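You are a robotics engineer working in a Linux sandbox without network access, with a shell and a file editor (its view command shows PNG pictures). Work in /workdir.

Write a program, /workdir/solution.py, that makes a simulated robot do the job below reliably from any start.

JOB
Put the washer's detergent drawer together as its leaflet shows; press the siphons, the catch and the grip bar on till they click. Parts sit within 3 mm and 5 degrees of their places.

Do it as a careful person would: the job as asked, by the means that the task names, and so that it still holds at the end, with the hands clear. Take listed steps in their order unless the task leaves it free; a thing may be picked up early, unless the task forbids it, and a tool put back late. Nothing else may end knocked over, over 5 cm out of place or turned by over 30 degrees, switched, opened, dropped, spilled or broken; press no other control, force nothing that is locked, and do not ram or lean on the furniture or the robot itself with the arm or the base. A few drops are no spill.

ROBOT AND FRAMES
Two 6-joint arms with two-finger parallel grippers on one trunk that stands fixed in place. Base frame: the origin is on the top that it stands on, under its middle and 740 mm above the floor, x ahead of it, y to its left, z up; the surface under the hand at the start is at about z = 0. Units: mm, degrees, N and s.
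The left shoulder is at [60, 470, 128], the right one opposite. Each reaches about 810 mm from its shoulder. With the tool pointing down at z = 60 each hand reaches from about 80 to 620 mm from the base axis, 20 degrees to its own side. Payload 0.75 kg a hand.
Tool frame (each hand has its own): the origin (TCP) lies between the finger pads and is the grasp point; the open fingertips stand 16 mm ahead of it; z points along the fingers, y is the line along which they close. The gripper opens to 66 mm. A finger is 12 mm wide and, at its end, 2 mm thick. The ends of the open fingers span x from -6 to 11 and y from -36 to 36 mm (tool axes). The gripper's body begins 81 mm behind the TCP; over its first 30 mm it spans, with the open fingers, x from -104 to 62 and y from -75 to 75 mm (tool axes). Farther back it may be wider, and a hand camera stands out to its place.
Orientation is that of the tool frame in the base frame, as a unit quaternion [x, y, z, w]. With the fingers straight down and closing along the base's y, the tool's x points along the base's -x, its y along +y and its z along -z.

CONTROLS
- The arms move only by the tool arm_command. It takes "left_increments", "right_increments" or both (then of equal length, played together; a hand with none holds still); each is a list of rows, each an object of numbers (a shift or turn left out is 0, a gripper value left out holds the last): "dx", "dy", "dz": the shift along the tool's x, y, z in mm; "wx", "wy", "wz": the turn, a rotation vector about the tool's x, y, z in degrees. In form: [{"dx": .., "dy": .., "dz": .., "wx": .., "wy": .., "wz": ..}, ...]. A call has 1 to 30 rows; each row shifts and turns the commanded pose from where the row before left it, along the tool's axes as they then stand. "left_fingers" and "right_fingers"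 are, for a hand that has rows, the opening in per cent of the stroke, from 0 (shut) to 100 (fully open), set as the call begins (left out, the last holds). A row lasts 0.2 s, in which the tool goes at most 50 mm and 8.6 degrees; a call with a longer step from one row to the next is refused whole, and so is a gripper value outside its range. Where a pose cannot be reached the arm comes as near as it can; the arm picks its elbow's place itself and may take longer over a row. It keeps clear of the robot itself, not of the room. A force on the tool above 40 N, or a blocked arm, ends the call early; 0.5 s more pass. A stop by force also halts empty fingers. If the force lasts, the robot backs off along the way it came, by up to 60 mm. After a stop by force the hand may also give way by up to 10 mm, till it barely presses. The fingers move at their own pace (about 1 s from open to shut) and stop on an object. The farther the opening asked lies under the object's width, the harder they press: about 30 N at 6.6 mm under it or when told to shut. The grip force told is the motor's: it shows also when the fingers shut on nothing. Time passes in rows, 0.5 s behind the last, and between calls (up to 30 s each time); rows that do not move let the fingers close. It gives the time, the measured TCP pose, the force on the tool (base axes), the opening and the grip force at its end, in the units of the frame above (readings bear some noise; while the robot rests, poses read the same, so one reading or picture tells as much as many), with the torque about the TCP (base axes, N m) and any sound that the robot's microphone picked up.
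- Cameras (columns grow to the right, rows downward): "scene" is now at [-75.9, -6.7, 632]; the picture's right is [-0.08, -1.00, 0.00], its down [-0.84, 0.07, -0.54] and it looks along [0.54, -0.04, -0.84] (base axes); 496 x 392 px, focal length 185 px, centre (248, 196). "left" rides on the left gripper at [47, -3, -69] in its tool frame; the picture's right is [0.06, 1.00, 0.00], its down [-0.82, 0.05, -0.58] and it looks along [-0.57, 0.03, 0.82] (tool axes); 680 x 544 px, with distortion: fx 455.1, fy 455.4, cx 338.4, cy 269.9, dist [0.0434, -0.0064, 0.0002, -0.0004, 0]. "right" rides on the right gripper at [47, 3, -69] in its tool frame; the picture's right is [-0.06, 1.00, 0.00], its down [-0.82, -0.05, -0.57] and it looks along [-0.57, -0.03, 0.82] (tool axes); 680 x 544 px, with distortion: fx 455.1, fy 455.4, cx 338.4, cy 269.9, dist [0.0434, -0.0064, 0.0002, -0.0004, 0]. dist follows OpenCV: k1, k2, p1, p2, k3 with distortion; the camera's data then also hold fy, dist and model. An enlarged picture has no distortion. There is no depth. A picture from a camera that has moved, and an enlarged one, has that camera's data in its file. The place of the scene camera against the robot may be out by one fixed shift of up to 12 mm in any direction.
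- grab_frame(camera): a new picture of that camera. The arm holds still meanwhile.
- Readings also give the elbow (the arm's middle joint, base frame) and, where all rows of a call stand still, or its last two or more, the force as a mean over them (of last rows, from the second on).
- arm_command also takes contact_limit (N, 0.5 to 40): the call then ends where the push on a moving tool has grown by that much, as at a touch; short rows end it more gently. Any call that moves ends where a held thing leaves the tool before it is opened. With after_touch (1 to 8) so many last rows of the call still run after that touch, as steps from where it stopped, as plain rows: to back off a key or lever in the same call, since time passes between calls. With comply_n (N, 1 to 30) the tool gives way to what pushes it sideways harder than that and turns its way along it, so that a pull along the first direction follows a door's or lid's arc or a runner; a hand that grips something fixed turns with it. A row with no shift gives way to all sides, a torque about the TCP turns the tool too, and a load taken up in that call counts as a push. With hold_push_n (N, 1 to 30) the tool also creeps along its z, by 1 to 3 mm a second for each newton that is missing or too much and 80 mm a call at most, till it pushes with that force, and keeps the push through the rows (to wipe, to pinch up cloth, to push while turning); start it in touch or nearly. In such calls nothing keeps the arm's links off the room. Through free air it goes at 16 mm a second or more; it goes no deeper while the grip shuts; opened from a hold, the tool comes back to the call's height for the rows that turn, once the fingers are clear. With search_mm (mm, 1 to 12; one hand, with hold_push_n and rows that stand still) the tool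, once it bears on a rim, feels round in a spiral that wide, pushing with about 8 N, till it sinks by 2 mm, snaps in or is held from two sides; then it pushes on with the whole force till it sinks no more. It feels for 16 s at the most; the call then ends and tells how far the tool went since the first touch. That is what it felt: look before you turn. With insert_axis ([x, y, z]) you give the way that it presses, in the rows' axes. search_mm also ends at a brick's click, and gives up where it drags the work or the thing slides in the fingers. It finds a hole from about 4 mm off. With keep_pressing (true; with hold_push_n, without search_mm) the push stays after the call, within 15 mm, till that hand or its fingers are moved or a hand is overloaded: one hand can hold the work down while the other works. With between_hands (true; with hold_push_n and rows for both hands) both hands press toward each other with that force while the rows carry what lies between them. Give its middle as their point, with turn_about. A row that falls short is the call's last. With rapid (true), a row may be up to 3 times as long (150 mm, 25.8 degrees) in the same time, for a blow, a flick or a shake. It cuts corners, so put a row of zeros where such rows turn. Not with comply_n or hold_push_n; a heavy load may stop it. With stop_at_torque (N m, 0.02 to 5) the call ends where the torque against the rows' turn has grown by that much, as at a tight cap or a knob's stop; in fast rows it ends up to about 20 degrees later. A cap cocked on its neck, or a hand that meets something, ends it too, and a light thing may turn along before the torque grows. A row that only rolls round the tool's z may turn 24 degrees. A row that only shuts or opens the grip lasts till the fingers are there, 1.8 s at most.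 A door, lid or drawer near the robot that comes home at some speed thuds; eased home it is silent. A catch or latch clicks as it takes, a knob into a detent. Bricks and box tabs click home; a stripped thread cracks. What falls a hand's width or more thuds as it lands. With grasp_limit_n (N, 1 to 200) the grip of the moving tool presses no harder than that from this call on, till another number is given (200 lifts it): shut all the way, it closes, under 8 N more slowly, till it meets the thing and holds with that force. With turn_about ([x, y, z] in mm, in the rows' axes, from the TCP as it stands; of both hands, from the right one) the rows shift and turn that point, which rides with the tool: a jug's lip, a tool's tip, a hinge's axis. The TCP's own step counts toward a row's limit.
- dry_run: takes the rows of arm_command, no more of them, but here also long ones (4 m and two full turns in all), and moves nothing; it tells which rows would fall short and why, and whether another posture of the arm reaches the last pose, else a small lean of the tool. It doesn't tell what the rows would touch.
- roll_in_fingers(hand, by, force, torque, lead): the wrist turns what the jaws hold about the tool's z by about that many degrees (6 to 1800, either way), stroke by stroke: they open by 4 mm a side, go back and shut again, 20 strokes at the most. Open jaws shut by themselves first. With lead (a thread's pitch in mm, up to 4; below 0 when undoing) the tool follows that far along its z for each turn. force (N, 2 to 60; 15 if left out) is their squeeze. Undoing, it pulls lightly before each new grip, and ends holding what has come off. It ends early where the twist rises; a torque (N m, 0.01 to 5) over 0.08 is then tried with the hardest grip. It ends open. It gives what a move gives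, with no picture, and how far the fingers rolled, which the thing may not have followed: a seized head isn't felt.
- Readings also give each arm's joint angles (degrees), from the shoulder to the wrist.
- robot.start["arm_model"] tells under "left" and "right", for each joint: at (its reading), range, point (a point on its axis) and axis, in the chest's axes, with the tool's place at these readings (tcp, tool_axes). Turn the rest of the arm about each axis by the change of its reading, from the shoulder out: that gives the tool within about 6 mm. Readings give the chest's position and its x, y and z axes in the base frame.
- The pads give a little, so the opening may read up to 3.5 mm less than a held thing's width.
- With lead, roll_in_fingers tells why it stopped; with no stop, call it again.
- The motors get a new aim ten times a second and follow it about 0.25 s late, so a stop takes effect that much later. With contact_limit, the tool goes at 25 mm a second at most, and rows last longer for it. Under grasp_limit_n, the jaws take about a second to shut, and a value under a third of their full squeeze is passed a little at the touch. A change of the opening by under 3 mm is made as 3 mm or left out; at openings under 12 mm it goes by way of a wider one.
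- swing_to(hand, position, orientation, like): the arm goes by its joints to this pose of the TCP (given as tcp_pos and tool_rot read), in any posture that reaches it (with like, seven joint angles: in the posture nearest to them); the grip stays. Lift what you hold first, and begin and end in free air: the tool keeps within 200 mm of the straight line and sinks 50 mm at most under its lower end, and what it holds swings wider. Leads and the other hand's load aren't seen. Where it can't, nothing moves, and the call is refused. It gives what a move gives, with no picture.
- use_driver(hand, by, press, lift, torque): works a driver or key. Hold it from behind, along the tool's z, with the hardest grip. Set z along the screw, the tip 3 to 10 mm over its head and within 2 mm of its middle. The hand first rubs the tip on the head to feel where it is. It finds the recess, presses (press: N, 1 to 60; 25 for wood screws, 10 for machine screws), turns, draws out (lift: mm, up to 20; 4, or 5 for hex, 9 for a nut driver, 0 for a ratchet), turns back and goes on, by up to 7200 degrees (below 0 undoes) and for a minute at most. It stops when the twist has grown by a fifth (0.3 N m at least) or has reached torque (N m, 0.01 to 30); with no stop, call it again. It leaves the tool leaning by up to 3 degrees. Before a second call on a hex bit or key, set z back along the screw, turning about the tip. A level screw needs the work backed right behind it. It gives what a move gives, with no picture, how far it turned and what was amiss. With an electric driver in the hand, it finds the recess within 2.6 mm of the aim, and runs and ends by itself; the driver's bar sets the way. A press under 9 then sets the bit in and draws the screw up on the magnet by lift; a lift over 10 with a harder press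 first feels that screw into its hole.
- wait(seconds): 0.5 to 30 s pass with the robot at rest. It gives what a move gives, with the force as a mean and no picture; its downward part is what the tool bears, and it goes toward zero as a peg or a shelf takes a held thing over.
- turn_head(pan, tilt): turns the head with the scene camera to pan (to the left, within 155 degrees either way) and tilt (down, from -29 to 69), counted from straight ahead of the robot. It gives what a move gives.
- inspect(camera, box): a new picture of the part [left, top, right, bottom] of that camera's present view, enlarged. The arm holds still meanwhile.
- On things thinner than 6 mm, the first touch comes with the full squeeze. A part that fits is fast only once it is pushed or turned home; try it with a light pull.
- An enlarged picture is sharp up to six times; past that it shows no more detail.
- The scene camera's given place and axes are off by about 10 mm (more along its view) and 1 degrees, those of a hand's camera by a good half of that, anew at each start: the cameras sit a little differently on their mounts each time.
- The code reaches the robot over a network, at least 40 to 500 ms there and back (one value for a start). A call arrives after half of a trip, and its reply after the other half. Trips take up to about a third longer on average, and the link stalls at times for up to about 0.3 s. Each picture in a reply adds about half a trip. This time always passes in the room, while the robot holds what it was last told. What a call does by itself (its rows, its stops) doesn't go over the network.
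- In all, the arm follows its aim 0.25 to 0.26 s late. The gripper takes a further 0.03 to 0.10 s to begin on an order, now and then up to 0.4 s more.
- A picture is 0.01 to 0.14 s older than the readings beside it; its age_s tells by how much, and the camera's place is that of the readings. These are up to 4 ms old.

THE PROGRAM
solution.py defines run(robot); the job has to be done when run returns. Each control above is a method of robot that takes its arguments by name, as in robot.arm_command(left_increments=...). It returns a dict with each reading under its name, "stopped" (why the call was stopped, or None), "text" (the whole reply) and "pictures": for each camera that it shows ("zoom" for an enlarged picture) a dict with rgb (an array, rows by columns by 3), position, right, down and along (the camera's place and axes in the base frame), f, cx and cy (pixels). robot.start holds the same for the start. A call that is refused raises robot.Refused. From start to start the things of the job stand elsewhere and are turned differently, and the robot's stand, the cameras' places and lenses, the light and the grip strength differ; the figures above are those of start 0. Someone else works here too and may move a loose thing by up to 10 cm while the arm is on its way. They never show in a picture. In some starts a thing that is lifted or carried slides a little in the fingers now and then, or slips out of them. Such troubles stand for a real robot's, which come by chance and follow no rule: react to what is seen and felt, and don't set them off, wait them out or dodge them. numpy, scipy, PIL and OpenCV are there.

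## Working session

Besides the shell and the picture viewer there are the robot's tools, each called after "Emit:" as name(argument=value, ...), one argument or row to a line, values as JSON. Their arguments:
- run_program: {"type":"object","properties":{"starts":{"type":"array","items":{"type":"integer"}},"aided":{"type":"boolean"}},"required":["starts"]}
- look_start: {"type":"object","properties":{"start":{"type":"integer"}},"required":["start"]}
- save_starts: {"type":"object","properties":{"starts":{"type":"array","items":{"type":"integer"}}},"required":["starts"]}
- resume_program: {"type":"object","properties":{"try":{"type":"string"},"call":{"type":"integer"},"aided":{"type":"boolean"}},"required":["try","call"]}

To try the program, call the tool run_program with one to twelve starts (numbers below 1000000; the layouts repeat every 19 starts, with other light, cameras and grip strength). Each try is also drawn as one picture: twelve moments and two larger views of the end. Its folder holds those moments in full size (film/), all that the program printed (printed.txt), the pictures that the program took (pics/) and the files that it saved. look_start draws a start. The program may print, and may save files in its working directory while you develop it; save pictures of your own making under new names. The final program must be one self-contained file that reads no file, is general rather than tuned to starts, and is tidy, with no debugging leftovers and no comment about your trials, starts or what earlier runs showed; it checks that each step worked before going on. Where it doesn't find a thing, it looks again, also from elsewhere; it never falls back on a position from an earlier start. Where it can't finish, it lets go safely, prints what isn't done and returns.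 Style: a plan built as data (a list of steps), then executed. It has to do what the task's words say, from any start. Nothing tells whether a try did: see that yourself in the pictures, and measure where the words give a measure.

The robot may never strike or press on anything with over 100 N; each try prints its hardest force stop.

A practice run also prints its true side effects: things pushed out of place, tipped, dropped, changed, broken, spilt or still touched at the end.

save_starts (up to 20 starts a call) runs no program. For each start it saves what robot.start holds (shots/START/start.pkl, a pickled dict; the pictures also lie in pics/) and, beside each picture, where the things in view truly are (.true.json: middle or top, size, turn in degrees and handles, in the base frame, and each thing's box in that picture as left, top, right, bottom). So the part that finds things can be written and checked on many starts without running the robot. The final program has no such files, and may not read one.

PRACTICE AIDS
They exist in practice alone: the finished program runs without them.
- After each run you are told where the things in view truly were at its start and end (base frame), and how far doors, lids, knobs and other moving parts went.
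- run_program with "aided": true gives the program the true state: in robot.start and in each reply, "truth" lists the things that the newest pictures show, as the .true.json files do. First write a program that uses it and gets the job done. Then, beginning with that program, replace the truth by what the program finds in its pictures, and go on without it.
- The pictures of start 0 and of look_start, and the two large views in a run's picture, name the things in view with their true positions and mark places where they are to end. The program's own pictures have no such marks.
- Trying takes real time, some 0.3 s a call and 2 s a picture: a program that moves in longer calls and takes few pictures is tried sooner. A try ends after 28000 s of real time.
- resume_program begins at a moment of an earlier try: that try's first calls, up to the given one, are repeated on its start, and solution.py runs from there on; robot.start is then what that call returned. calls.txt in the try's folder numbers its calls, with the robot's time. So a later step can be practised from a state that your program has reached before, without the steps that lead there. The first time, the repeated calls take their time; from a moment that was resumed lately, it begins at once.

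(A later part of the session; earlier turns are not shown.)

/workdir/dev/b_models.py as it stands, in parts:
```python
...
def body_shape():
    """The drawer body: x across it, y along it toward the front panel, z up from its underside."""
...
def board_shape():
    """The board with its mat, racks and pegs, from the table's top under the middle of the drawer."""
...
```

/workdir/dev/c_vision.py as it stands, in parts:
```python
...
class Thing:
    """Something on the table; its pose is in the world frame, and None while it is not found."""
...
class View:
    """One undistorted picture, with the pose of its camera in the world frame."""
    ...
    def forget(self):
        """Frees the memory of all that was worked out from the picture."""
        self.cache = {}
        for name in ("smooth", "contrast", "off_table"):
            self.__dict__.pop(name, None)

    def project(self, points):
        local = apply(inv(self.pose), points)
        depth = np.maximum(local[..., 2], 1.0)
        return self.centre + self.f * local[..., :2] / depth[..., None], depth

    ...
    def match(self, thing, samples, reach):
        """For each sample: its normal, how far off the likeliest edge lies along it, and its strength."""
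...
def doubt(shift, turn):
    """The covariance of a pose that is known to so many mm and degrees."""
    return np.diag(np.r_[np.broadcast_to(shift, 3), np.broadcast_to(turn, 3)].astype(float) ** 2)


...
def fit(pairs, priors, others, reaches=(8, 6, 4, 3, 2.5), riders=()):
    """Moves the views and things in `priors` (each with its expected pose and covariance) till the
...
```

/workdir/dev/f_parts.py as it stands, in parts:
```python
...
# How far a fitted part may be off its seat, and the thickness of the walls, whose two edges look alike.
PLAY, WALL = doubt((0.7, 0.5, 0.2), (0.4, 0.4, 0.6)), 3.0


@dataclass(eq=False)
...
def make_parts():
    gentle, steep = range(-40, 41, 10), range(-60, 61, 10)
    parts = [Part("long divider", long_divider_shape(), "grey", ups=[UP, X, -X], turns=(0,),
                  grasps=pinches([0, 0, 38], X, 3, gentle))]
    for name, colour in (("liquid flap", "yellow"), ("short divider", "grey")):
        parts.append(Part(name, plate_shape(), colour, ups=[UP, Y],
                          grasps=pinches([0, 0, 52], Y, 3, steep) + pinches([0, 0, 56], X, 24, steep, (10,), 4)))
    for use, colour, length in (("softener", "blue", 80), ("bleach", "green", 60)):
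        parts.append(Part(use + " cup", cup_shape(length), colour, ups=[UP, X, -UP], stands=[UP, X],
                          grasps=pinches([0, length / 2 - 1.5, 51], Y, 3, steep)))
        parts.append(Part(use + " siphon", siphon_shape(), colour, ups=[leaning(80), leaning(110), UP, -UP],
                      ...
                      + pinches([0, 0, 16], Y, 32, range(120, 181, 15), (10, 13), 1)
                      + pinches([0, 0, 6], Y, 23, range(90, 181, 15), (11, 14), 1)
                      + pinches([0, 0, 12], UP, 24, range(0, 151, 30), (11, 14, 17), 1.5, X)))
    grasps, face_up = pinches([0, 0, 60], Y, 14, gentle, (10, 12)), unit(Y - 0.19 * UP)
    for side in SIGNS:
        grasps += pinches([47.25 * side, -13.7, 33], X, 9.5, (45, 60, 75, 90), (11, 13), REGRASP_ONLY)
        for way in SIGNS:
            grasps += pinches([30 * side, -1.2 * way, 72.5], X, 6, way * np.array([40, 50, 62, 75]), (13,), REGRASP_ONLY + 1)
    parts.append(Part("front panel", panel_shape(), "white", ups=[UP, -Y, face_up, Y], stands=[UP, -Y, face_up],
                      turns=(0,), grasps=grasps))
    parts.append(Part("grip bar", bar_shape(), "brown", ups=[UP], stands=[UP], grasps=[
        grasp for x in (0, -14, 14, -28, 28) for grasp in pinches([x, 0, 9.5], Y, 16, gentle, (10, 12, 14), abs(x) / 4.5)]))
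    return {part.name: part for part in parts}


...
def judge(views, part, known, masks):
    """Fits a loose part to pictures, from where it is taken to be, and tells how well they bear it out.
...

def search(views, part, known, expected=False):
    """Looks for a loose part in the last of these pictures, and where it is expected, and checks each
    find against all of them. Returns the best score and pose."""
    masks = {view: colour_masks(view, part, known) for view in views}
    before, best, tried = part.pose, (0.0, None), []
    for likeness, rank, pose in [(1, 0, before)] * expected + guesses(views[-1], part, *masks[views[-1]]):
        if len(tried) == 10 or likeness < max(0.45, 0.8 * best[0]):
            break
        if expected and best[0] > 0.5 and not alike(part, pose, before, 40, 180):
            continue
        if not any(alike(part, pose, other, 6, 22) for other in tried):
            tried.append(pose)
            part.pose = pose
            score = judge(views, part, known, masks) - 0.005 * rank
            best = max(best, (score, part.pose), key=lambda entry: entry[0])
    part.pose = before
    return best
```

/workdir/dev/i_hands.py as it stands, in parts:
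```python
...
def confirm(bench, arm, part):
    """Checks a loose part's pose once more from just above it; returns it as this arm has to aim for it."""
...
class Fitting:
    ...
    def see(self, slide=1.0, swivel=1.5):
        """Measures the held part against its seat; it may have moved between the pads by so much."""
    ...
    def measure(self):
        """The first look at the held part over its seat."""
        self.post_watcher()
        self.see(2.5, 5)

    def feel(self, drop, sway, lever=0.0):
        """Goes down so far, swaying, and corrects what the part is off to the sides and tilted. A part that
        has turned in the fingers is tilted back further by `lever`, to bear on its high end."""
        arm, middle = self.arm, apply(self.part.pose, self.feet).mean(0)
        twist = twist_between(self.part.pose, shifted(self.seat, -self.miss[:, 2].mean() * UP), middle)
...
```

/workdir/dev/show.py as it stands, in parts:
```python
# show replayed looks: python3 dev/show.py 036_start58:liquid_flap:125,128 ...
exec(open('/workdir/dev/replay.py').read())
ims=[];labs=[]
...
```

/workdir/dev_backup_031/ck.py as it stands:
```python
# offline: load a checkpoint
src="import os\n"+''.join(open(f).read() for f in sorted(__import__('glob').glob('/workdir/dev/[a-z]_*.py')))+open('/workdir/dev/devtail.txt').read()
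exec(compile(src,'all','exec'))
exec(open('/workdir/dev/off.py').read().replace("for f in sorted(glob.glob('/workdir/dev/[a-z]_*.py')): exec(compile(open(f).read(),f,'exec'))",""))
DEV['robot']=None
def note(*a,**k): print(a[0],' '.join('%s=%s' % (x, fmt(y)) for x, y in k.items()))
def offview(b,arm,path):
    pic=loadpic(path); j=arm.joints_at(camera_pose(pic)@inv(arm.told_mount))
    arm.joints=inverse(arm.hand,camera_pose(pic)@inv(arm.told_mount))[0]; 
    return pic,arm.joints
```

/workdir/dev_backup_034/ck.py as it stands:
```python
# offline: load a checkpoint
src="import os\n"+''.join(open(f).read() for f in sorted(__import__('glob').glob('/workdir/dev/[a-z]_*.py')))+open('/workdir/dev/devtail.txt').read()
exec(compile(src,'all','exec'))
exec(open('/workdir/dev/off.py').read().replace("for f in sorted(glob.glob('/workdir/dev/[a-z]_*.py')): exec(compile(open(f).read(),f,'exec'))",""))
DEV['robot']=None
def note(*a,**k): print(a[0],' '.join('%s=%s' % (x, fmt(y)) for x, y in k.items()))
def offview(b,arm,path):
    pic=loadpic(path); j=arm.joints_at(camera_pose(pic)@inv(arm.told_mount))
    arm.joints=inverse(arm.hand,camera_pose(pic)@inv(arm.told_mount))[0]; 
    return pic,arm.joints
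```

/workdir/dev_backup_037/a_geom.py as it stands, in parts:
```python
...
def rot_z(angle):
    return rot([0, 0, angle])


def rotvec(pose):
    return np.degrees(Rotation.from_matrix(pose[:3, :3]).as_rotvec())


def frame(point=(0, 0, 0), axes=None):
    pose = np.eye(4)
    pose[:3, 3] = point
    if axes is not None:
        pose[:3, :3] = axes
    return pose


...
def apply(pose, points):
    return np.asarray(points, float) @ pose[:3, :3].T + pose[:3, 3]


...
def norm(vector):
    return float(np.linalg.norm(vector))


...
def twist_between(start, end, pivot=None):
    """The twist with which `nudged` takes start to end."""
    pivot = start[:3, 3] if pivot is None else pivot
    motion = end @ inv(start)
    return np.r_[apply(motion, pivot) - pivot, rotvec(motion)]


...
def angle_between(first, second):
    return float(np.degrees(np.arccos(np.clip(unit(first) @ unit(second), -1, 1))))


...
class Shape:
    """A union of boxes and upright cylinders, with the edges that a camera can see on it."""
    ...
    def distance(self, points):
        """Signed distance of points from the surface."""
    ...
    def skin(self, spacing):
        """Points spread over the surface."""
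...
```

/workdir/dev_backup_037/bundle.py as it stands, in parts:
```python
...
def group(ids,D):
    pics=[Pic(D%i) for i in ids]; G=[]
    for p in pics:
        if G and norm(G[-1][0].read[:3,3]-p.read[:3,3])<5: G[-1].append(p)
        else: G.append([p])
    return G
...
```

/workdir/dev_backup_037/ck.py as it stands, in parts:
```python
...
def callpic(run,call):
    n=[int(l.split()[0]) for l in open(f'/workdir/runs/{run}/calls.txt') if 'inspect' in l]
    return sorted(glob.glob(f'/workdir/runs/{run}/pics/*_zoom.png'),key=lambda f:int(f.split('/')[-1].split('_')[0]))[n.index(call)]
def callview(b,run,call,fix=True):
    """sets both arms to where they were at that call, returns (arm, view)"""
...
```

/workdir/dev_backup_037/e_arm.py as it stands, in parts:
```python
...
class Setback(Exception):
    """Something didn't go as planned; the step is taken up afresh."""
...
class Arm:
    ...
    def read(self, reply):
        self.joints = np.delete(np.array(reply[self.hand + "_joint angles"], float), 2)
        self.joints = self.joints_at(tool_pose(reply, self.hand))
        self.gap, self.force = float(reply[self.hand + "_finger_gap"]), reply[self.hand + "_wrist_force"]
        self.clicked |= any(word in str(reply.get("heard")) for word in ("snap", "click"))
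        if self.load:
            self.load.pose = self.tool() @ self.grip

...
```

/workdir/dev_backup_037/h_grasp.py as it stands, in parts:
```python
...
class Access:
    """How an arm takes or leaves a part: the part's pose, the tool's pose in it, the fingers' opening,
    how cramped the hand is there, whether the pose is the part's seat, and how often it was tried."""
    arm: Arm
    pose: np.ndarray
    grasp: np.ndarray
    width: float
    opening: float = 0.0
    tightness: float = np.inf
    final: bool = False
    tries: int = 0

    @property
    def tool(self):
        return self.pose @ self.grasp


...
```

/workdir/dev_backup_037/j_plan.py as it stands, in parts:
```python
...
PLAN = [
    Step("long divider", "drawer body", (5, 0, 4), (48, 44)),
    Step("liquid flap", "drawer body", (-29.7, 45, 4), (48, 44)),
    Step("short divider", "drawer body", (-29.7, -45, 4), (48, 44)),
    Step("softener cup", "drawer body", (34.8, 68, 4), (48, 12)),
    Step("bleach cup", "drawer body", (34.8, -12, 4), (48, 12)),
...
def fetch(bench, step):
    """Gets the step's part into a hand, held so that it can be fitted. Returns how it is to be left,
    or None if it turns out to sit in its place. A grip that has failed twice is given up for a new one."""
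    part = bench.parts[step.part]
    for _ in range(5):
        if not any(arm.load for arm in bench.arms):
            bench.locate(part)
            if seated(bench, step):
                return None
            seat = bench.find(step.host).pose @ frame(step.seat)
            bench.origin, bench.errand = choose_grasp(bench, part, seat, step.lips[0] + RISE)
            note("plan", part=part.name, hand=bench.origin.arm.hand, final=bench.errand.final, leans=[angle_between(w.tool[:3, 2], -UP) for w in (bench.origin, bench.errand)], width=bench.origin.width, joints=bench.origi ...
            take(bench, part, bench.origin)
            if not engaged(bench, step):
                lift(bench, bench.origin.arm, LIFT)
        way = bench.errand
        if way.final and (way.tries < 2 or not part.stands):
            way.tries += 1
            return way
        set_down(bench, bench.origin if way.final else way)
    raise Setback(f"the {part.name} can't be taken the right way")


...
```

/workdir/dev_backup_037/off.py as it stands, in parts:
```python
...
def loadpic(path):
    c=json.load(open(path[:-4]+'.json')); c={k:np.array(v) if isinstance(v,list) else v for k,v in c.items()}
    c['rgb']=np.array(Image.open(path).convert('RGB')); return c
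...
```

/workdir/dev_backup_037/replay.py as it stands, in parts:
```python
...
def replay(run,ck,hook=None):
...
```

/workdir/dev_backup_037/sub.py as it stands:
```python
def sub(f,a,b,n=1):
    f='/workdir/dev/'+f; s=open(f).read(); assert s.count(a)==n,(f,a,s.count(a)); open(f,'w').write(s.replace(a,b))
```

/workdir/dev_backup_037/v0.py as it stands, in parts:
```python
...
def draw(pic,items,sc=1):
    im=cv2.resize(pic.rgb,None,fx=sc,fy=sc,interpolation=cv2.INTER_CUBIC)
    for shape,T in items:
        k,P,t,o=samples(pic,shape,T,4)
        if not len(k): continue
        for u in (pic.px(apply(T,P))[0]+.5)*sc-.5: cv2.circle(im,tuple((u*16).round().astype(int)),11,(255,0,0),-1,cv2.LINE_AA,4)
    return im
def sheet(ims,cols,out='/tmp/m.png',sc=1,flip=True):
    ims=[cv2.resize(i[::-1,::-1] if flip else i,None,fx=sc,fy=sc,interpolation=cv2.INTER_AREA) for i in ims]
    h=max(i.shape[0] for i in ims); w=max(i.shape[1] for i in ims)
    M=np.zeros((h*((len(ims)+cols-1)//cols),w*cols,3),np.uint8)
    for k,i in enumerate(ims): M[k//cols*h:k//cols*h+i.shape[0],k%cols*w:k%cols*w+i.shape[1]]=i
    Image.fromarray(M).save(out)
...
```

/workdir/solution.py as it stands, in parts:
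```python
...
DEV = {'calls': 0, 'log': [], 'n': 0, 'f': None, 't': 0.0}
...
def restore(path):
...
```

View /tmp/m.png

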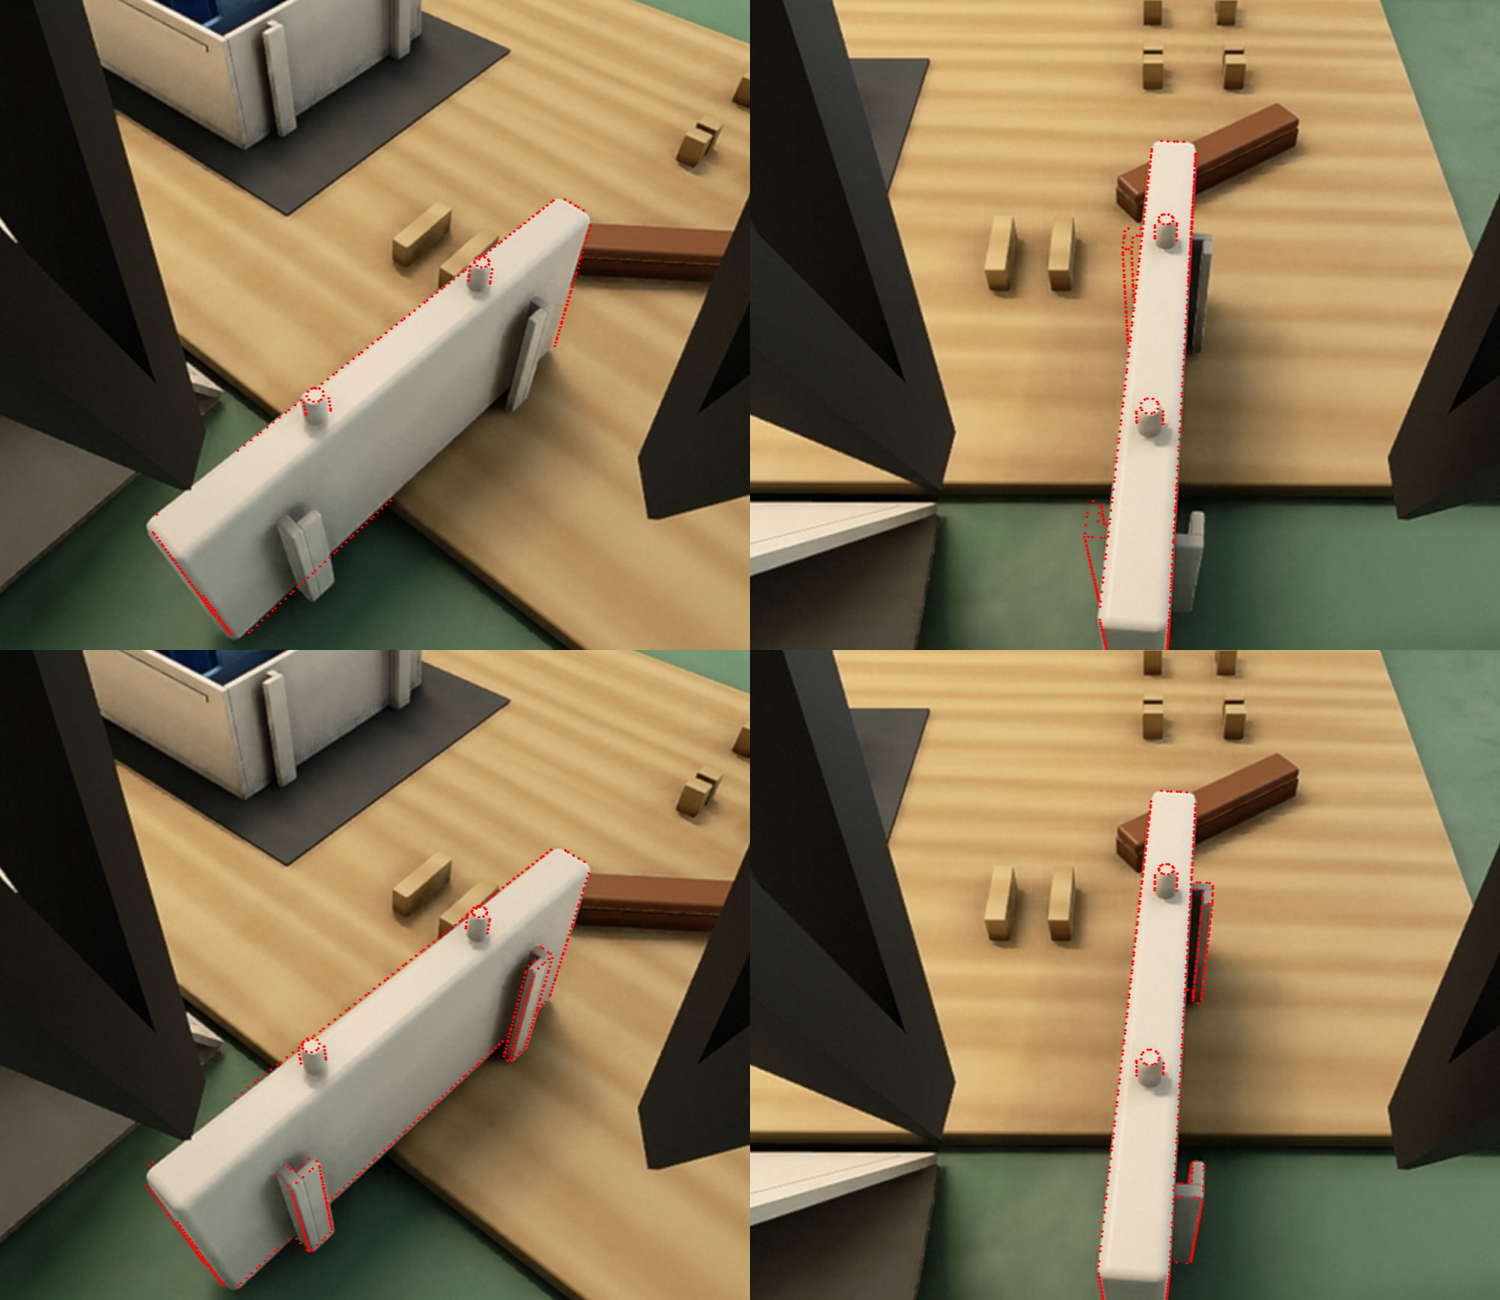

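```bash
cd /workdir && cat > /tmp/face_data.py <<'E'
# collects views of panel and long divider: locate views, pregrasp, and first held look
exec(open('/workdir/dev/replay.py').read())
def pack(b,views,part):
    for v in views: v.forget()
    return dict(views=[(v.rgb,v.f,v.centre,v.pose,v.screens,v.balance) for v in views],known=[(t.name,t.pose) for t in b.things],pose=part.pose)
def one(a):
    run,name=a; out=[]
    ck={'front panel':'release_catch','long divider':'survey'}[name]
    if not os.path.exists(f'/workdir/runs/{run}/ck_{ck}.pkl'): return out
    try:
        b=restore(f'/workdir/runs/{run}/ck_{ck}.pkl'); p=b.parts[name]; c0=DEV['calls']
        cs=[]
        for l in open(f'/workdir/runs/{run}/dev.txt'):
            m=re.match(r'\[(\d+)',l)
            if m and int(m.group(1))>c0:
                if ' plan ' in l or 'SETBACK' in l: break
                if '_locate' in l: cs.append(int(m.group(1)))
        views=[]
        if p.pose is not None:
            for c in cs:
                v=callview(b,run,c)[1]; s,pose=search(views+[v],p,b.things,True)
                if s>0.58: views.append(v); p.pose=pose
            if views: out.append((run,name,'loose',pack(b,views,p)))
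        for f in sorted(glob.glob(f'/workdir/runs/{run}/ck_held_{name.replace(" ","_")}_*.pkl'))[:1]:
            class Stop(Exception): pass
            def hook(F,row):
                out.append((run,name,'held',pack(F.bench,[F.views[F.arm],F.views[F.arm.mate]],F.part))); raise Stop
            try: replay(run,f,hook)
            except Stop: pass
    except Exception: print(run,traceback.format_exc())
    return out
import multiprocessing as mp
runs=[r.split('/')[-1] for r in sorted(glob.glob('/workdir/runs/03[5678]_start*'))]
with mp.Pool(2) as P: R=sum(P.map(one,[(r,n) for r in runs for n in ('front panel','long divider')],1),[])
import dill
E
sed -i 's/^import dill/for r in R: r[3]["views"]=[v[:4]+([(s.normals,s.limits) for s in v[4]],v[5]) for v in r[3]["views"]]\npickle.dump(R,open("\/tmp\/face.pkl","wb")); print(len(R))/' /tmp/face_data.py; timeout 575 python3 /tmp/face_data.py 2>&1 | tail -20
```

```text
165
```

```bash
cd /workdir && cat > /tmp/face_eval.py <<'E'
exec(open('/workdir/dev/ck.py').read())
R=pickle.load(open('/tmp/face.pkl','rb'))
P=make_parts(); S={n:p.shape for n,p in P.items()}; S.update({'board':board_shape(),'drawer body':body_shape()})
def unpack(d,name):
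    vs=[]
    for rgb,f,c,pose,scr,bal in d['views']:
        ss=[]
        for n,l in scr: s=object.__new__(Screen); s.normals,s.limits=n,l; ss.append(s)
        vs.append(View(dict(rgb=rgb,f=f,cx=c[0]+.5,cy=c[1]+.5),pose,ss,bal))
    known=[Thing(n,S[n],pose=p) for n,p in d['known'] if n in S and n!=name]
    return vs,known
def variants(vs,name,pose,known):
    out=[]
    sh=S[name]; feat=Shape(sh.boxes[1:]); plate=Shape(sh.boxes[:1],sh.rods)
    for kind in range(5):
        ev=[]
        for turn in (0,180):
            T=pose@frame(axes=rot_z(turn)); e=0
            if kind==0:
                pr=Thing('',sh,pose=T); r=fit([(v,pr) for v in vs],{pr:(T,doubt(1,1))},known,(4,3,2.5))
                e=sum(r.counts[p]*(r.support[p]-.4) for p in r.support)
            elif kind==1:
                for v in vs:
                    pr=Thing('',sh,pose=T); r=fit([(v,pr)],{pr:(T,doubt(1.5,1))},known,(5,4,3,2.5))
                    e+=sum(r.counts[p]*(r.support[p]-.4) for p in r.support)
            elif kind in(2,3):
                for v in vs:
                    pr=Thing('',feat,pose=T); r=fit([(v,pr)],{pr:(T,doubt(1,.5) if kind==2 else doubt(.01,.01))},known+[Thing('',plate,pose=T)],(5,4,3,2.5))
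                    e+=sum(r.counts[p]*(r.support[p]-.35) for p in r.support)
            else:
                for v in vs:
                    pr=Thing('',sh,pose=T); fit([(v,pr)],{pr:(T,doubt(1.5,1))},known,(5,4,3,2.5)); U=pr.pose
                    pr=Thing('',feat,pose=U); r=fit([(v,pr)],{pr:(U,doubt(.3,.2))},known+[Thing('',plate,pose=U)],(3,2.5))
                    e+=sum(r.counts[p]*(r.support[p]-.35) for p in r.support)
            ev.append(e)
        out.append(ev[0]-ev[1])
    return out
def one(r):
    run,name,kind,d=r; vs,known=unpack(d,name)
    return variants(vs,name,d['pose'],known)
import multiprocessing as mp
if __name__=='__main__':
  with mp.Pool(2) as p: E=p.map(one,R)
  for name in ('front panel','long divider'):
    for kind in ('loose','held'):
        rs=[(r[0],np.array(e)*(-1 if r[0]=='038_start84' and name=='front panel' else 1),r[3]['pose'][2,:3]) for r,e in zip(R,E) if r[1]==name and r[2]==kind]
        a=np.array([x[1] for x in rs]); print(name,kind,len(a),'mean',a.mean(0),'sd',a.std(0),'min',a.min(0))
        for x in sorted(rs,key=lambda x:x[1][1]+x[1][2])[:5]: print('    ',*x)
E
python3 /tmp/face_eval.py
```

```text
front panel loose 39 mean [61.98 84.92 87.28 67.42 65.75] sd [13.9  20.54 22.73 22.13 16.05] min [27.65 47.89 55.89  4.   34.02]
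     036_start62 [27.65 47.89 59.86 40.26 34.02] [-0. -0.  1.]
     036_start59 [48.12 57.04 59.58 63.1  46.46] [-0.  0.  1.]
     038_start92 [48.67 58.62 58.56 62.41 41.7 ] [0. 0. 1.]
     038_start81 [37.77 48.55 68.91 42.64 48.73] [ 0. -0.  1.]
     038_start91 [50.11 62.   60.29 62.01 47.47] [-0.    0.98 -0.2 ]
front panel held 36 mean [40.66 52.2  53.12 52.26 40.12] sd [5.23 7.59 7.45 6.63 5.54] min [29.84 29.79 23.74 30.93 19.53]
     038_start84 [29.84 29.79 23.74 30.93 19.53] [-0.01  0.    1.  ]
     036_start59 [30.06 37.08 44.58 44.89 32.99] [0.   0.01 1.  ]
     036_start64 [32.09 41.16 42.47 39.85 30.48] [0. 0. 1.]
     036_start58 [32.64 41.91 42.39 42.16 32.89] [-0. -0.  1.]
     038_start89 [31.17 41.94 46.54 46.01 33.41] [-0.  0.  1.]
long divider loose 48 mean [41.73 57.7  53.47 44.41 43.1 ] sd [ 8.72 12.72 13.39 14.19  9.29] min [24.91 35.36 37.8  22.09 28.75]
     038_start91 [30.99 39.8  37.89 22.09 32.85] [-0.  0.  1.]
     036_start57 [40.08 35.36 43.23 52.65 32.78] [0. 0. 1.]
     038_start90 [24.91 39.55 41.19 22.17 28.75] [-0.  0.  1.]
     035_start54 [28.12 41.06 40.14 23.35 32.06] [ 0. -0.  1.]
     036_start65 [39.36 43.44 38.82 31.96 36.66] [-0.  0.  1.]
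long divider held 42 mean [51.52 71.67 73.83 72.09 55.4 ] sd [11.6  15.54 13.42 13.95 10.17] min [19.32 34.72 45.56 42.17 35.27]
     035_start46 [19.32 34.72 45.56 42.17 51.62] [-0.    0.02  1.  ]
     038_start92 [28.97 40.74 48.62 45.62 35.27] [0.01 0.   1.  ]
     036_start60 [38.48 51.05 60.41 55.56 44.93] [-0.  0.  1.]
     036_start67 [38.59 56.36 59.63 57.03 41.36] [0.01 0.01 1.  ]
     037_start73 [43.28 55.54 61.25 60.68 44.37] [-0.  0.  1.]
```

```bash
cd /workdir && cat dev/sub.py && python3 - <<'E'
exec(open('/workdir/dev/sub.py').read())
sub('f_parts.py','''def search(views, part, known, expected=False):''','''def back_to_front(views, part, known):
    """Whether a part with a front and a back shows more of its edges if it is taken to face the other way."""
    others, lead = [thing for thing in known if thing is not part], 0.0
    for view, (sign, turn) in itertools.product(views * (len(part.turns) == 1), ((-1, np.eye(4)), (1, ABOUT_FACE))):
        probe = Thing("", part.shape, pose=part.pose @ turn)
        result = fit([(view, probe)], {probe: (probe.pose, doubt(1.5, 1))}, others, (5, 4, 3, 2.5))
        lead += sign * sum(result.counts[pair] * (result.support[pair] - 0.4) for pair in result.support)
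    return lead > 0


def search(views, part, known, expected=False):''')
sub('f_parts.py','''            best = max(best, (score, part.pose), key=lambda entry: entry[0])
    part.pose = before
    return best
''','''            best = max(best, (score, part.pose), key=lambda entry: entry[0])
    score, part.pose = best
    if score > 0.5 and back_to_front(views, part, known):
        part.pose = part.pose @ ABOUT_FACE
        best = judge(views, part, known, masks), part.pose
    part.pose = before
    return best
''')
sub('f_parts.py','''(0.4, 0.4, 0.6)), 3.0
''','''(0.4, 0.4, 0.6)), 3.0
ABOUT_FACE = frame(axes=rot_z(180))
''')
sub('h_grasp.py','''whether the pose is the part's seat, and how often it was tried."""''','''whether the pose is the part's seat, and how many more tries it is worth."""''')
sub('h_grasp.py','tries: int = 0','tries: int = 2')
sub('j_plan.py','''(way.tries < 2 or not part.stands):
            way.tries += 1''','''(way.tries > 0 or not part.stands):
            way.tries -= 1''')
sub('i_hands.py','''        self.see(2.5, 5)

''','''        self.see(2.5, 5)
        if back_to_front(list(self.views.values()), self.part, self.bench.things):
            self.way.tries = 0
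            raise Setback(f"the {self.part.name} is held back to front")

''')
E
dev/lg.sh 038_start89 "STEP grip bar" 330 | head -14; grep -v "_fix" runs/038_start92/dev.txt | head -8;  head -22 runs/038_start92/dev.txt; dev/lg.sh 038_start85 "STEP grip bar" 230 | head -14
```

```text
def sub(f,a,b,n=1):
    f='/workdir/dev/'+f; s=open(f).read(); assert s.count(a)==n,(f,a,s.count(a)); open(f,'w').write(s.replace(a,b))
[494 1223s] STEP grip bar
[496 1230s] v213_locate score=0.88 moved=[0.08 -0.88 3.34 -2.79 2.10 0.95] at=[-33.8 312.7 16.0]
[498 1233s] v215_locate score=0.76 moved=[0.67 2.70 -2.69 -0.02 -3.27 -0.82] at=[-33.7 311.8 19.4]
[498 1233s] plan part=grip bar hand=left final=True leans=(6.60 9.96) width=16 joints=[49.6 18.7 90.2 -10.5 62.0 54.1]
[502 1244s] v217_pregrasp score=0.76 all=0.83 colour=0.88 n=84 moved=[2.11 5.4 -9.6 1.71 -0.40 0.81] arm=[-0.22 -0.27 0.28]
[510 1257s] STOPPED stopped in row 1 (left hand): the force on the tool passed its limit at 51 N (the readings are from after the stop); the commanded pose is now the measured one
[511 1258s] gripped gap=37.50 width=16 miss=[0.80 -1.22 -6.1 0.70 0.29 0.03] after=[0.25 -2.65 -6.6 0.89 0.45 0.18]
[516 1268s] SETBACK why=the fingers didn't close on the grip bar as they should
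[518 1271s] v219_locate score=0.81 moved=[-2.13 -0.62 2.37 2.68 1.02 -0.08] at=[-30.9 319.6 6.9]
[521 1278s] v221_locate score=0.76 moved=[-2.17 -6.5 7.1 -1.61 -0.74 -0.91] at=[-33.0 318.9 9.3]
[521 1278s] plan part=grip bar hand=left final=True leans=(9.29 9.96) width=16 joints=[49.6 18.8 90.2 -10.5 62.0 54.1]
[524 1286s] v223_pregrasp score=0.72 all=0.84 colour=0.96 n=88 moved=[-0.09 1.24 -1.65 0.88 -0.17 1.03] arm=[-0.27 -0.26 0.25]
[528 1296s] gripped gap=15.10 width=16 miss=[-0.27 -0.31 -0.03 -0.29 0.21 -0.08] after=[-0.83 0.41 1.29 -0.22 0.10 -0.10]
[535 1312s] tracked moved=[-2.10 -0.12 3.07 -0.21 0.73 0.14]
[9 16s] v001_bearings score=0.68 stand=[-387.2 43.9] shift=[5.7 10.3 0.39]
[15 29s] mount score=0.95 off=[3.08 -1.18 0.34 -1.14 0.18 0.20]
[15 29s] SETBACK why=the left camera doesn't find the drawer body
[24 49s] v005_bearings score=0.79 stand=[-386.7 44.4] shift=[1.92 9.2 -0.74]
[30 61s] mount score=0.95 off=[3.05 -1.18 0.35 -1.14 0.20 0.21]
[30 61s] leaflet at=[160.0 9.3 -0.00]
[33 72s] v010_scan 
[35 77s] v012_scan 
[9 16s] v001_bearings score=0.68 stand=[-387.2 43.9] shift=[5.7 10.3 0.39]
[15 29s] mount score=0.95 off=[3.08 -1.18 0.34 -1.14 0.18 0.20]
[15 29s] v002_fix score=0.79 off=[-2.33 -3.09 1.42 0.81 2.10 1.66]
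[15 29s] v003_fix score=0.70 off=[-0.15 4.22 2.00 -0.82 0.14 -0.56]
[15 29s] v004_fix score=0.77 off=[-3.04 -1.82 0.47 0.47 -0.71 -0.12]
[15 29s] SETBACK why=the left camera doesn't find the drawer body
[24 49s] v005_bearings score=0.79 stand=[-386.7 44.4] shift=[1.92 9.2 -0.74]
[30 61s] mount score=0.95 off=[3.05 -1.18 0.35 -1.14 0.20 0.21]
[30 61s] v006_fix score=0.80 off=[0.44 0.31 -0.67 0.09 -0.52 -0.02]
[30 61s] v007_fix score=0.84 off=[1.42 0.62 0.01 -0.06 0.26 -0.04]
[30 61s] v008_fix score=0.77 off=[0.25 0.08 0.09 0.04 0.04 -0.02]
[30 61s] leaflet at=[160.0 9.3 -0.00]
[33 72s] v009_fix score=0.88 off=[-0.64 -1.24 -0.15 0.17 -0.31 0.01]
[33 72s] v010_scan 
[35 77s] v011_fix score=0.88 off=[0.80 0.43 0.10 0.02 -0.11 0.09]
[35 77s] v012_scan 
[37 82s] v013_fix score=0.70 off=[1.12 2.76 -1.04 -0.48 0.03 0.06]
[37 82s] v014_scan 
[39 89s] v015_fix score=0.83 off=[0.67 0.32 1.04 0.06 0.01 0.04]
[39 89s] v016_scan 
[48 112s] mount score=0.95 off=[-0.88 -3.14 3.86 -1.26 -0.46 0.17]
[48 112s] v017_fix score=0.85 off=[3.18 -7.3 0.57 -2.54 0.01 2.34]
[462 1034s] STEP grip bar
[464 1039s] v207_locate score=0.84 moved=[5.00 -0.04 -2.66 -4.28 0.78 -3.51] at=[97.0 390.6 14.0]
[467 1048s] v209_locate score=0.81 moved=[-6.9 -3.66 1.84 14.7 -16.6 3.47] at=[102.0 390.6 11.4]
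[467 1048s] plan part=grip bar hand=left final=True leans=(9.89 9.88) width=16 joints=[47.3 18.5 89.7 -6.4 64.6 50.2]
[471 1059s] v211_pregrasp score=0.88 all=0.83 colour=0.95 n=88 moved=[1.64 2.26 1.53 0.27 -0.22 -0.07] arm=[-0.33 0.81 -0.08]
[477 1071s] gripped gap=0.00 width=16 miss=[-0.12 0.42 -0.59 -0.26 -0.03 0.02] after=[0.59 0.37 -0.22 -0.30 0.12 0.13]
[482 1081s] SETBACK why=the fingers didn't close on the grip bar as they should
[485 1085s] v213_locate score=0.00 moved=[-0.82 -0.32 -0.12 -0.23 0.08 0.75] at=[96.8 389.2 14.7]
[489 1094s] v217_locate score=0.87 moved=[2.77 -0.24 -2.49 -0.93 1.40 0.06] at=[39.8 354.9 17.3]
[492 1102s] v219_locate score=0.85 moved=[-3.12 1.37 0.57 -0.75 -0.02 -0.67] at=[42.6 354.6 14.8]
[492 1102s] plan part=grip bar hand=left final=True leans=(10.05 9.88) width=16 joints=[47.2 18.7 89.8 -6.4 64.3 50.2]
[496 1115s] v221_pregrasp score=0.90 all=0.84 colour=0.95 n=89 moved=[0.69 -0.86 0.55 -0.17 0.13 -0.01] arm=[0.22 0.90 0.25]
[502 1127s] gripped gap=15.10 width=16 miss=[-0.44 -1.02 -0.09 -0.22 -0.16 0.01] after=[-0.45 -1.52 0.22 -0.22 -0.16 0.01]
[509 1142s] tracked moved=[-0.16 -0.05 0.53 -0.71 0.12 0.10]
```

```bash
cd /workdir && cat > /tmp/b89.py <<'E'
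exec(open('/workdir/dev/ck.py').read())
run='038_start89'
b=restore(f'/workdir/runs/{run}/ck_front_panel.pkl'); p=b.parts['grip bar']
views=[]; ims=[]
def crop(v):
    c=(v.project(p.middle)[0]*2).astype(int); im=draw(v,[p],2,b.things); return im[max(c[1]-200,0):c[1]+200,max(c[0]-250,0):c[0]+250].copy()
for c in (496,498):
    v=callview(b,run,c)[1]; views.append(v)
    s,p.pose=search(views,p,b.things,True); print(s,p.middle,rotvec(p.pose))
p.sightings=views
arm,v=callview(b,run,502); b.look=lambda a:v
ims+=[crop(x) for x in views+[v]]
confirm(b,arm,p); print(p.middle)
ims+=[crop(x) for x in views+[v]]
sheet(ims,3)
E
python3 /tmp/b89.py
```

```text
fix score=0.90 off=[-0.12 0.02 -0.12 -0.06 -0.11 -0.12]
0.8773123360178092 [-33.68 311.82  19.36] [-0.66  5.31 74.46]
fix score=0.89 off=[0.11 0.04 -0.02 -0.03 -0.06 0.04]
0.7571471589825567 [-33.01 314.52  16.67] [-2.76  2.53 73.56]
fix score=0.89 off=[0.04 0.14 -0.44 0.03 -0.05 0.03]
pregrasp score=0.76 all=0.83 colour=0.88 n=84 moved=[2.11 5.4 -9.6 1.71 -0.40 0.81] arm=[-0.22 -0.27 0.28]
[-30.9  319.56   6.9 ]
```

View /tmp/m.png

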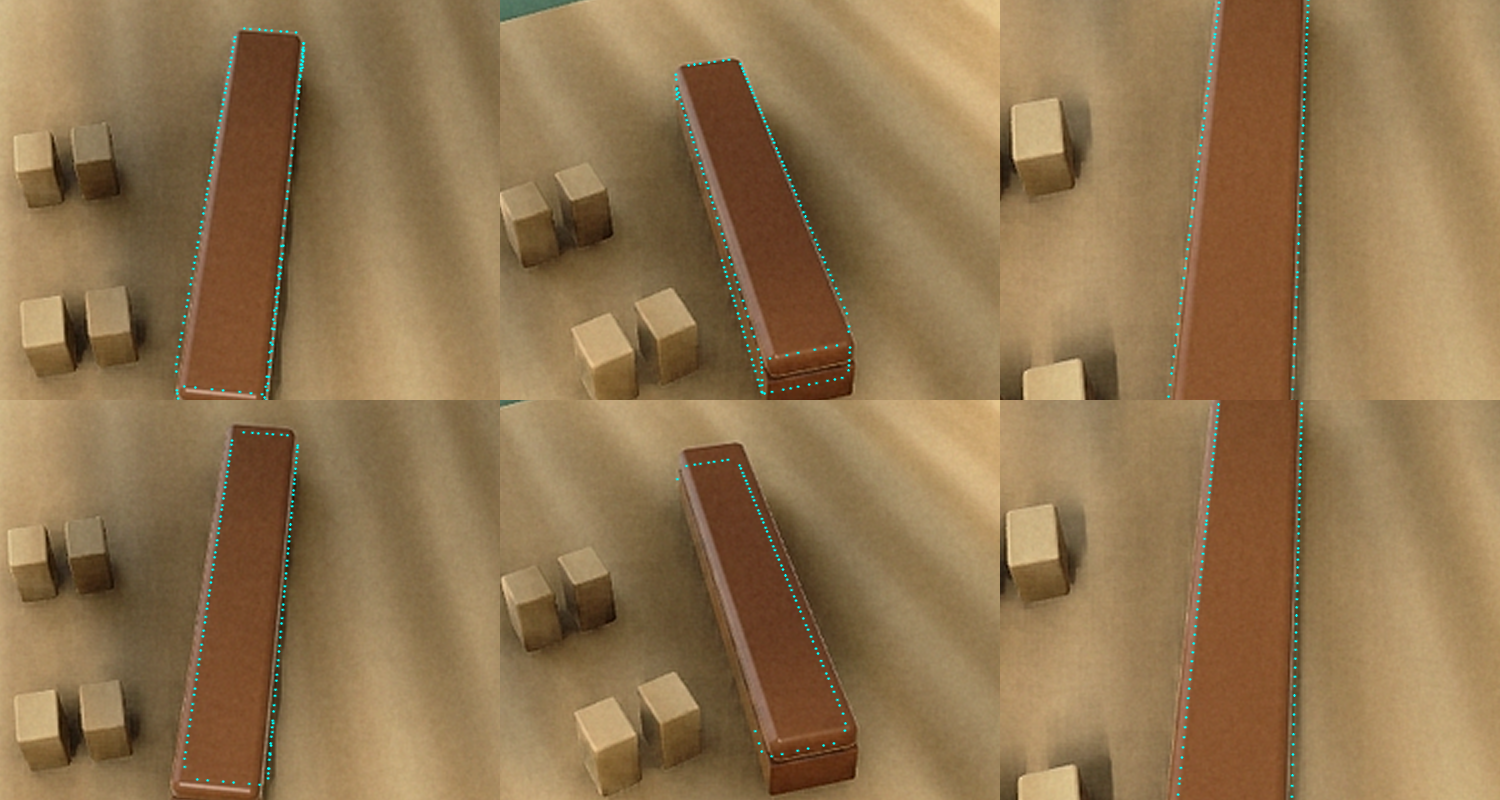

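```bash
cd /workdir && python3 - <<'E'
import pickle,glob,re,numpy as np
L=pickle.load(open('runs/038_start89/log.pkl','rb'))
for e in L:
    if 502<e[0]<513 and 'left_tcp_pos' in e[3]: print(e[0],e[1],len(e[2].get('left_increments',[])),e[2].get('left_fingers'),e[3]['left_tcp_pos'],e[3]['left_wrist_force'],e[3]['left_finger_gap'])
# upward force just before gripping and after, all runs
F=[]
for r in sorted(glob.glob('runs/03[568]_start*')):
    L=pickle.load(open(r+'/log.pkl','rb'))
    for a,e in zip(L,L[1:]):
        for h in ('left','right'):
            if e[2].get(h+'_fingers')==0 and h+'_wrist_force' in a[3]: F.append((a[3][h+'_wrist_force'][2],e[3][h+'_wrist_force'][2],r[5:],e[0]))
F.sort(reverse=True); print(len(F),np.percentile([f[0] for f in F],[1,50,90,99])); print(F[:12]); print(sorted(F,key=lambda f:-f[1])[:10])
E
```

```text
503 arm_command 6 57.57575757575758 [353.4, 304.7, 89.8] [-1.2, 1.2, 1.2] 37.9
504 arm_command 7 None [357.4, 311.5, 43.5] [0.5, -0.5, 4.1] 37.9
505 arm_command 5 None [358.8, 312.1, 27.1] [-2.9, -2.5, 24.3] 39.1
506 arm_command 3 None [358.8, 312.0, 27.1] [-3.1, -0.8, 27.8] 39.3
507 arm_command 3 None [358.8, 312.0, 27.1] [-4.1, -1.5, 30.8] 39.3
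508 arm_command 3 None [358.9, 312.0, 27.0] [-7.5, 0.4, 32.5] 39.4
509 arm_command 3 None [359.0, 311.9, 27.0] [-6.6, -1.4, 38.8] 39.4
510 arm_command 8 0.0 [360.2, 312.3, 27.7] [2.3, 0.0, 1.5] 36.4
511 swing_to 0 None [360.5, 312.0, 27.6] [-1.8, -1.0, 16.7] 37.5
512 arm_command 3 None [360.5, 312.0, 27.5] [-3.3, -1.3, 19.0] 37.5
390 [-3.711  1.65   4.7    7.685]
[(38.8, 1.5, '038_start89', 510), (17.2, 18.7, '036_start57', 393), (14.7, 13.4, '035_start46', 292), (10.8, 8.4, '036_start62', 470), (7.3, 9.5, '035_start49', 413), (5.8, 6.9, '036_start59', 95), (5.7, 7.7, '038_start81', 183), (5.5, 3.0, '035_start50', 463), (5.4, 7.8, '038_start85', 502), (5.4, 6.2, '036_start63', 430), (5.4, 5.9, '036_start66', 143), (5.2, 8.7, '036_start65', 363)]
[(17.2, 18.7, '036_start57', 393), (14.7, 13.4, '035_start46', 292), (4.4, 10.9, '035_start45', 519), (4.2, 10.2, '036_start60', 539), (3.4, 10.2, '036_start66', 96), (4.0, 9.8, '035_start48', 484), (3.7, 9.7, '035_start52', 153), (7.3, 9.5, '035_start49', 413), (4.9, 9.5, '035_start47', 111), (3.6, 9.0, '038_start86', 496)]
```

```bash
cd /workdir && cat > dev/loc_data.py <<'E'
# collects, for each run and part, the first locate looks and the pregrasp look (camera poses after fix)
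exec(open('/workdir/dev/replay.py').read())
def one(run):
    out=[]; lines=open(f'/workdir/runs/{run}/dev.txt').read().split('\n')
    for i,step in enumerate(PLAN):
        ck=f'/workdir/runs/{run}/ck_'+('survey' if i==0 else PLAN[i-1].part.replace(' ','_'))+'.pkl'
        if not os.path.exists(ck): continue
        try:
            b=restore(ck); p=b.parts[step.part]; c0=DEV['calls']; cs=[]; ok=False
            for l in lines:
                m=re.match(r'\[(\d+)',l)
                if m and int(m.group(1))>c0:
                    if 'SETBACK' in l or '_scan' in l: break
                    if '_locate' in l or '_pregrasp' in l: cs.append(int(m.group(1)))
                    if '_pregrasp' in l: ok=True; break
            if not ok or p.pose is None: continue
            vs=[]
            for c in cs:
                v=callview(b,run,c)[1]; vs.append((callpic(run,c),v.pose,[(s.normals,s.limits) for s in v.screens],v.balance))
            out.append((run,p.name,vs,[(t.name,t.pose) for t in b.things]))
        except Exception: print(run,traceback.format_exc())
    return out
import multiprocessing as mp
runs=[r.split('/')[-1] for r in sorted(glob.glob('/workdir/runs/'+sys.argv[1]))]
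with mp.Pool(2) as P: R=sum(P.map(one,runs,1),[])
pickle.dump(R,open(sys.argv[2],'wb')); print(len(R))
E
timeout 575 python3 dev/loc_data.py '038_*' /tmp/L38.pkl; timeout 300 python3 dev/loc_data.py '036_*' /tmp/L36.pkl
```

```text
120
119
```

```bash
cd /workdir && cat > dev/loc_eval.py <<'E'
# usage: loc_eval.py parts out  (replays locate + confirm)
exec(open('/workdir/dev/ck.py').read())
def note(*a,**k): DEV['k']=k
R=sum((pickle.load(open(f,'rb')) for f in sorted(glob.glob('/tmp/L3[0-9].pkl')+glob.glob('/tmp/L4[0-9].pkl'))),[])
R=[r for r in R if sys.argv[1]=='*' or r[1].split()[-1] in sys.argv[1].split(',')]
B=restore('/workdir/runs/038_start81/ck_survey.pkl')
def mkview(path,pose,scr,bal):
    ss=[]
    for n,l in scr: s=object.__new__(Screen); s.normals,s.limits=n,l; ss.append(s)
    return View(loadpic(path),pose,ss,bal)
def setup(r):
    run,name,vs,known=r; b=B
    for p in b.parts.values(): p.pose=None
    fx=iter(b.fixtures)
    for n,pose in known:
        t={'board':b.board,'drawer body':b.body,'leaflet':b.leaflet}.get(n) or b.parts.get(n) or next(fx); t.pose=pose
    return b,b.parts[name],[mkview(*v) for v in vs]
def lowgap(b,p):
    pts=apply(p.pose,p.shape.skin(6)); return min(b.board.shape.distance(pts).min(),pts[:,2].min())
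def tilt(p): return min(angle_between(p.pose[2,:3],u) if len(p.turns)<3 else abs(np.degrees(np.arccos(p.pose[2,2])-np.arccos(u[2]))) for u in p.ups+[-u for u in p.ups])
def one(r):
    b,p,vs=setup(r); views=[]; sc=[]; t=time.process_time()
    for v in vs[:-1]:
        s,pose=search(views+[v],p,b.things,True); sc.append(s)
        if s>0.58: views.append(v); p.pose=pose
    p.sightings=views; b.look=lambda a:vs[-1]; first=p.pose; g0=lowgap(b,p)
    try: confirm(b,b.arms[0],p)
    except Setback: pass
    return dict(run=r[0],name=r[1],sc=sc,g0=g0,gap=lowgap(b,p),tilt=tilt(p),moved=twist_between(first,p.pose,p.middle),score=DEV['k']['score'],all=DEV['k']['all'],pose=p.pose,mid=p.middle,t=time.process_time()-t)
if __name__=='__main__' and len(sys.argv)>2:
    import multiprocessing as mp
    with mp.Pool(2) as P: E=P.map(one,R,1)
    pickle.dump(E,open(sys.argv[2],'wb'))
    for s in PLAN:
        es=[e for e in E if e['name']==s.part]
        if not es: continue
        q=lambda k,f=lambda x:x:np.percentile([f(e[k]) for e in es],[0,10,50,90,100])
        print('%-15s'%s.part,'gap0',q('g0').round(1),'gap',q('gap').round(1),'tilt',q('tilt').round(1),'moved',q('moved',lambda m:norm(m[:3])).round(1)[2:],'sc',q('sc',lambda s:s[-1])[:3],'all',q('all')[:3],'t%.1f'%q('t')[2])
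E
timeout 575 python3 dev/loc_eval.py '*' /tmp/E0.pkl
```

```text
long divider    gap0 [-0.8 -0.6 -0.4 -0.1  0. ] gap [-2.3 -1.  -0.3  0.   0.2] tilt [0.2 0.3 0.6 0.7 0.8] moved [0.7 1.1 1.6] sc [0.74 0.75 0.82] all [0.79 0.8  0.84] t3.8
liquid flap     gap0 [-2.9 -2.6 -0.4  0.1  0.2] gap [-2.5 -1.8 -0.3  0.   0.2] tilt [0.1 0.1 0.2 0.2 0.6] moved [0.3 1.5 1.8] sc [0.68 0.69 0.73] all [0.78 0.82 0.85] t1.5
short divider   gap0 [-1.  -0.8 -0.   0.1  0.2] gap [-0.9 -0.7 -0.2  0.   0.1] tilt [0.1 0.1 0.2 0.3 0.3] moved [0.6 1.  1.1] sc [0.77 0.79 0.82] all [0.8  0.81 0.87] t1.3
softener cup    gap0 [-4.  -0.7  0.1  0.6  1. ] gap [-0.8 -0.5  0.3  1.1  1.3] tilt [ 0.   0.1  0.2 11.  16.1] moved [0.9 2.2 4. ] sc [0.7  0.84 0.88] all [0.78 0.82 0.86] t2.4
bleach cup      gap0 [-1.6 -0.7 -0.2  0.   0.8] gap [-1.8 -1.4 -0.3  0.5  0.8] tilt [ 0.1  0.1  0.2  0.4 15.9] moved [1.5 2.2 2.4] sc [0.82 0.85 0.88] all [0.79 0.82 0.86] t2.4
softener siphon gap0 [-1.6 -0.9 -0.1  0.5  0.7] gap [-1.3 -0.5 -0.1  0.5  1.1] tilt [0.  0.1 0.4 0.6 1.9] moved [0.8 1.8 2.1] sc [0.74 0.77 0.8 ] all [0.75 0.79 0.86] t1.9
bleach siphon   gap0 [-1.9 -0.8 -0.2  0.7  0.8] gap [-0.9 -0.5 -0.4  0.3  0.7] tilt [0.  0.1 0.4 1.1 7.5] moved [0.9 1.8 2.2] sc [0.7  0.75 0.8 ] all [0.77 0.8  0.84] t1.9
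release catch   gap0 [-0.2  0.   1.   1.7  1.8] gap [-3.9 -0.5  0.1  0.9  1.3] tilt [ 0.1  0.3  1.   9.5 22. ] moved [1.5 2.6 4.8] sc [0.73 0.78 0.81] all [0.74 0.76 0.81] t2.3
front panel     gap0 [-1.  -0.7  0.2  0.9  1.2] gap [-0.6 -0.6  0.6  1.1  1.3] tilt [0.  0.1 0.2 0.2 0.6] moved [0.8 1.7 2.4] sc [0.69 0.71 0.79] all [0.72 0.75 0.84] t3.2
grip bar        gap0 [-3.9 -3.4 -1.2 -0.5  0.1] gap [-4.5 -3.1 -1.2 -0.1  0. ] tilt [0.5 0.7 1.8 4.  9.8] moved [ 1.3  3.1 11.2] sc [0.75 0.78 0.84] all [0.58 0.76 0.83] t1.0
```

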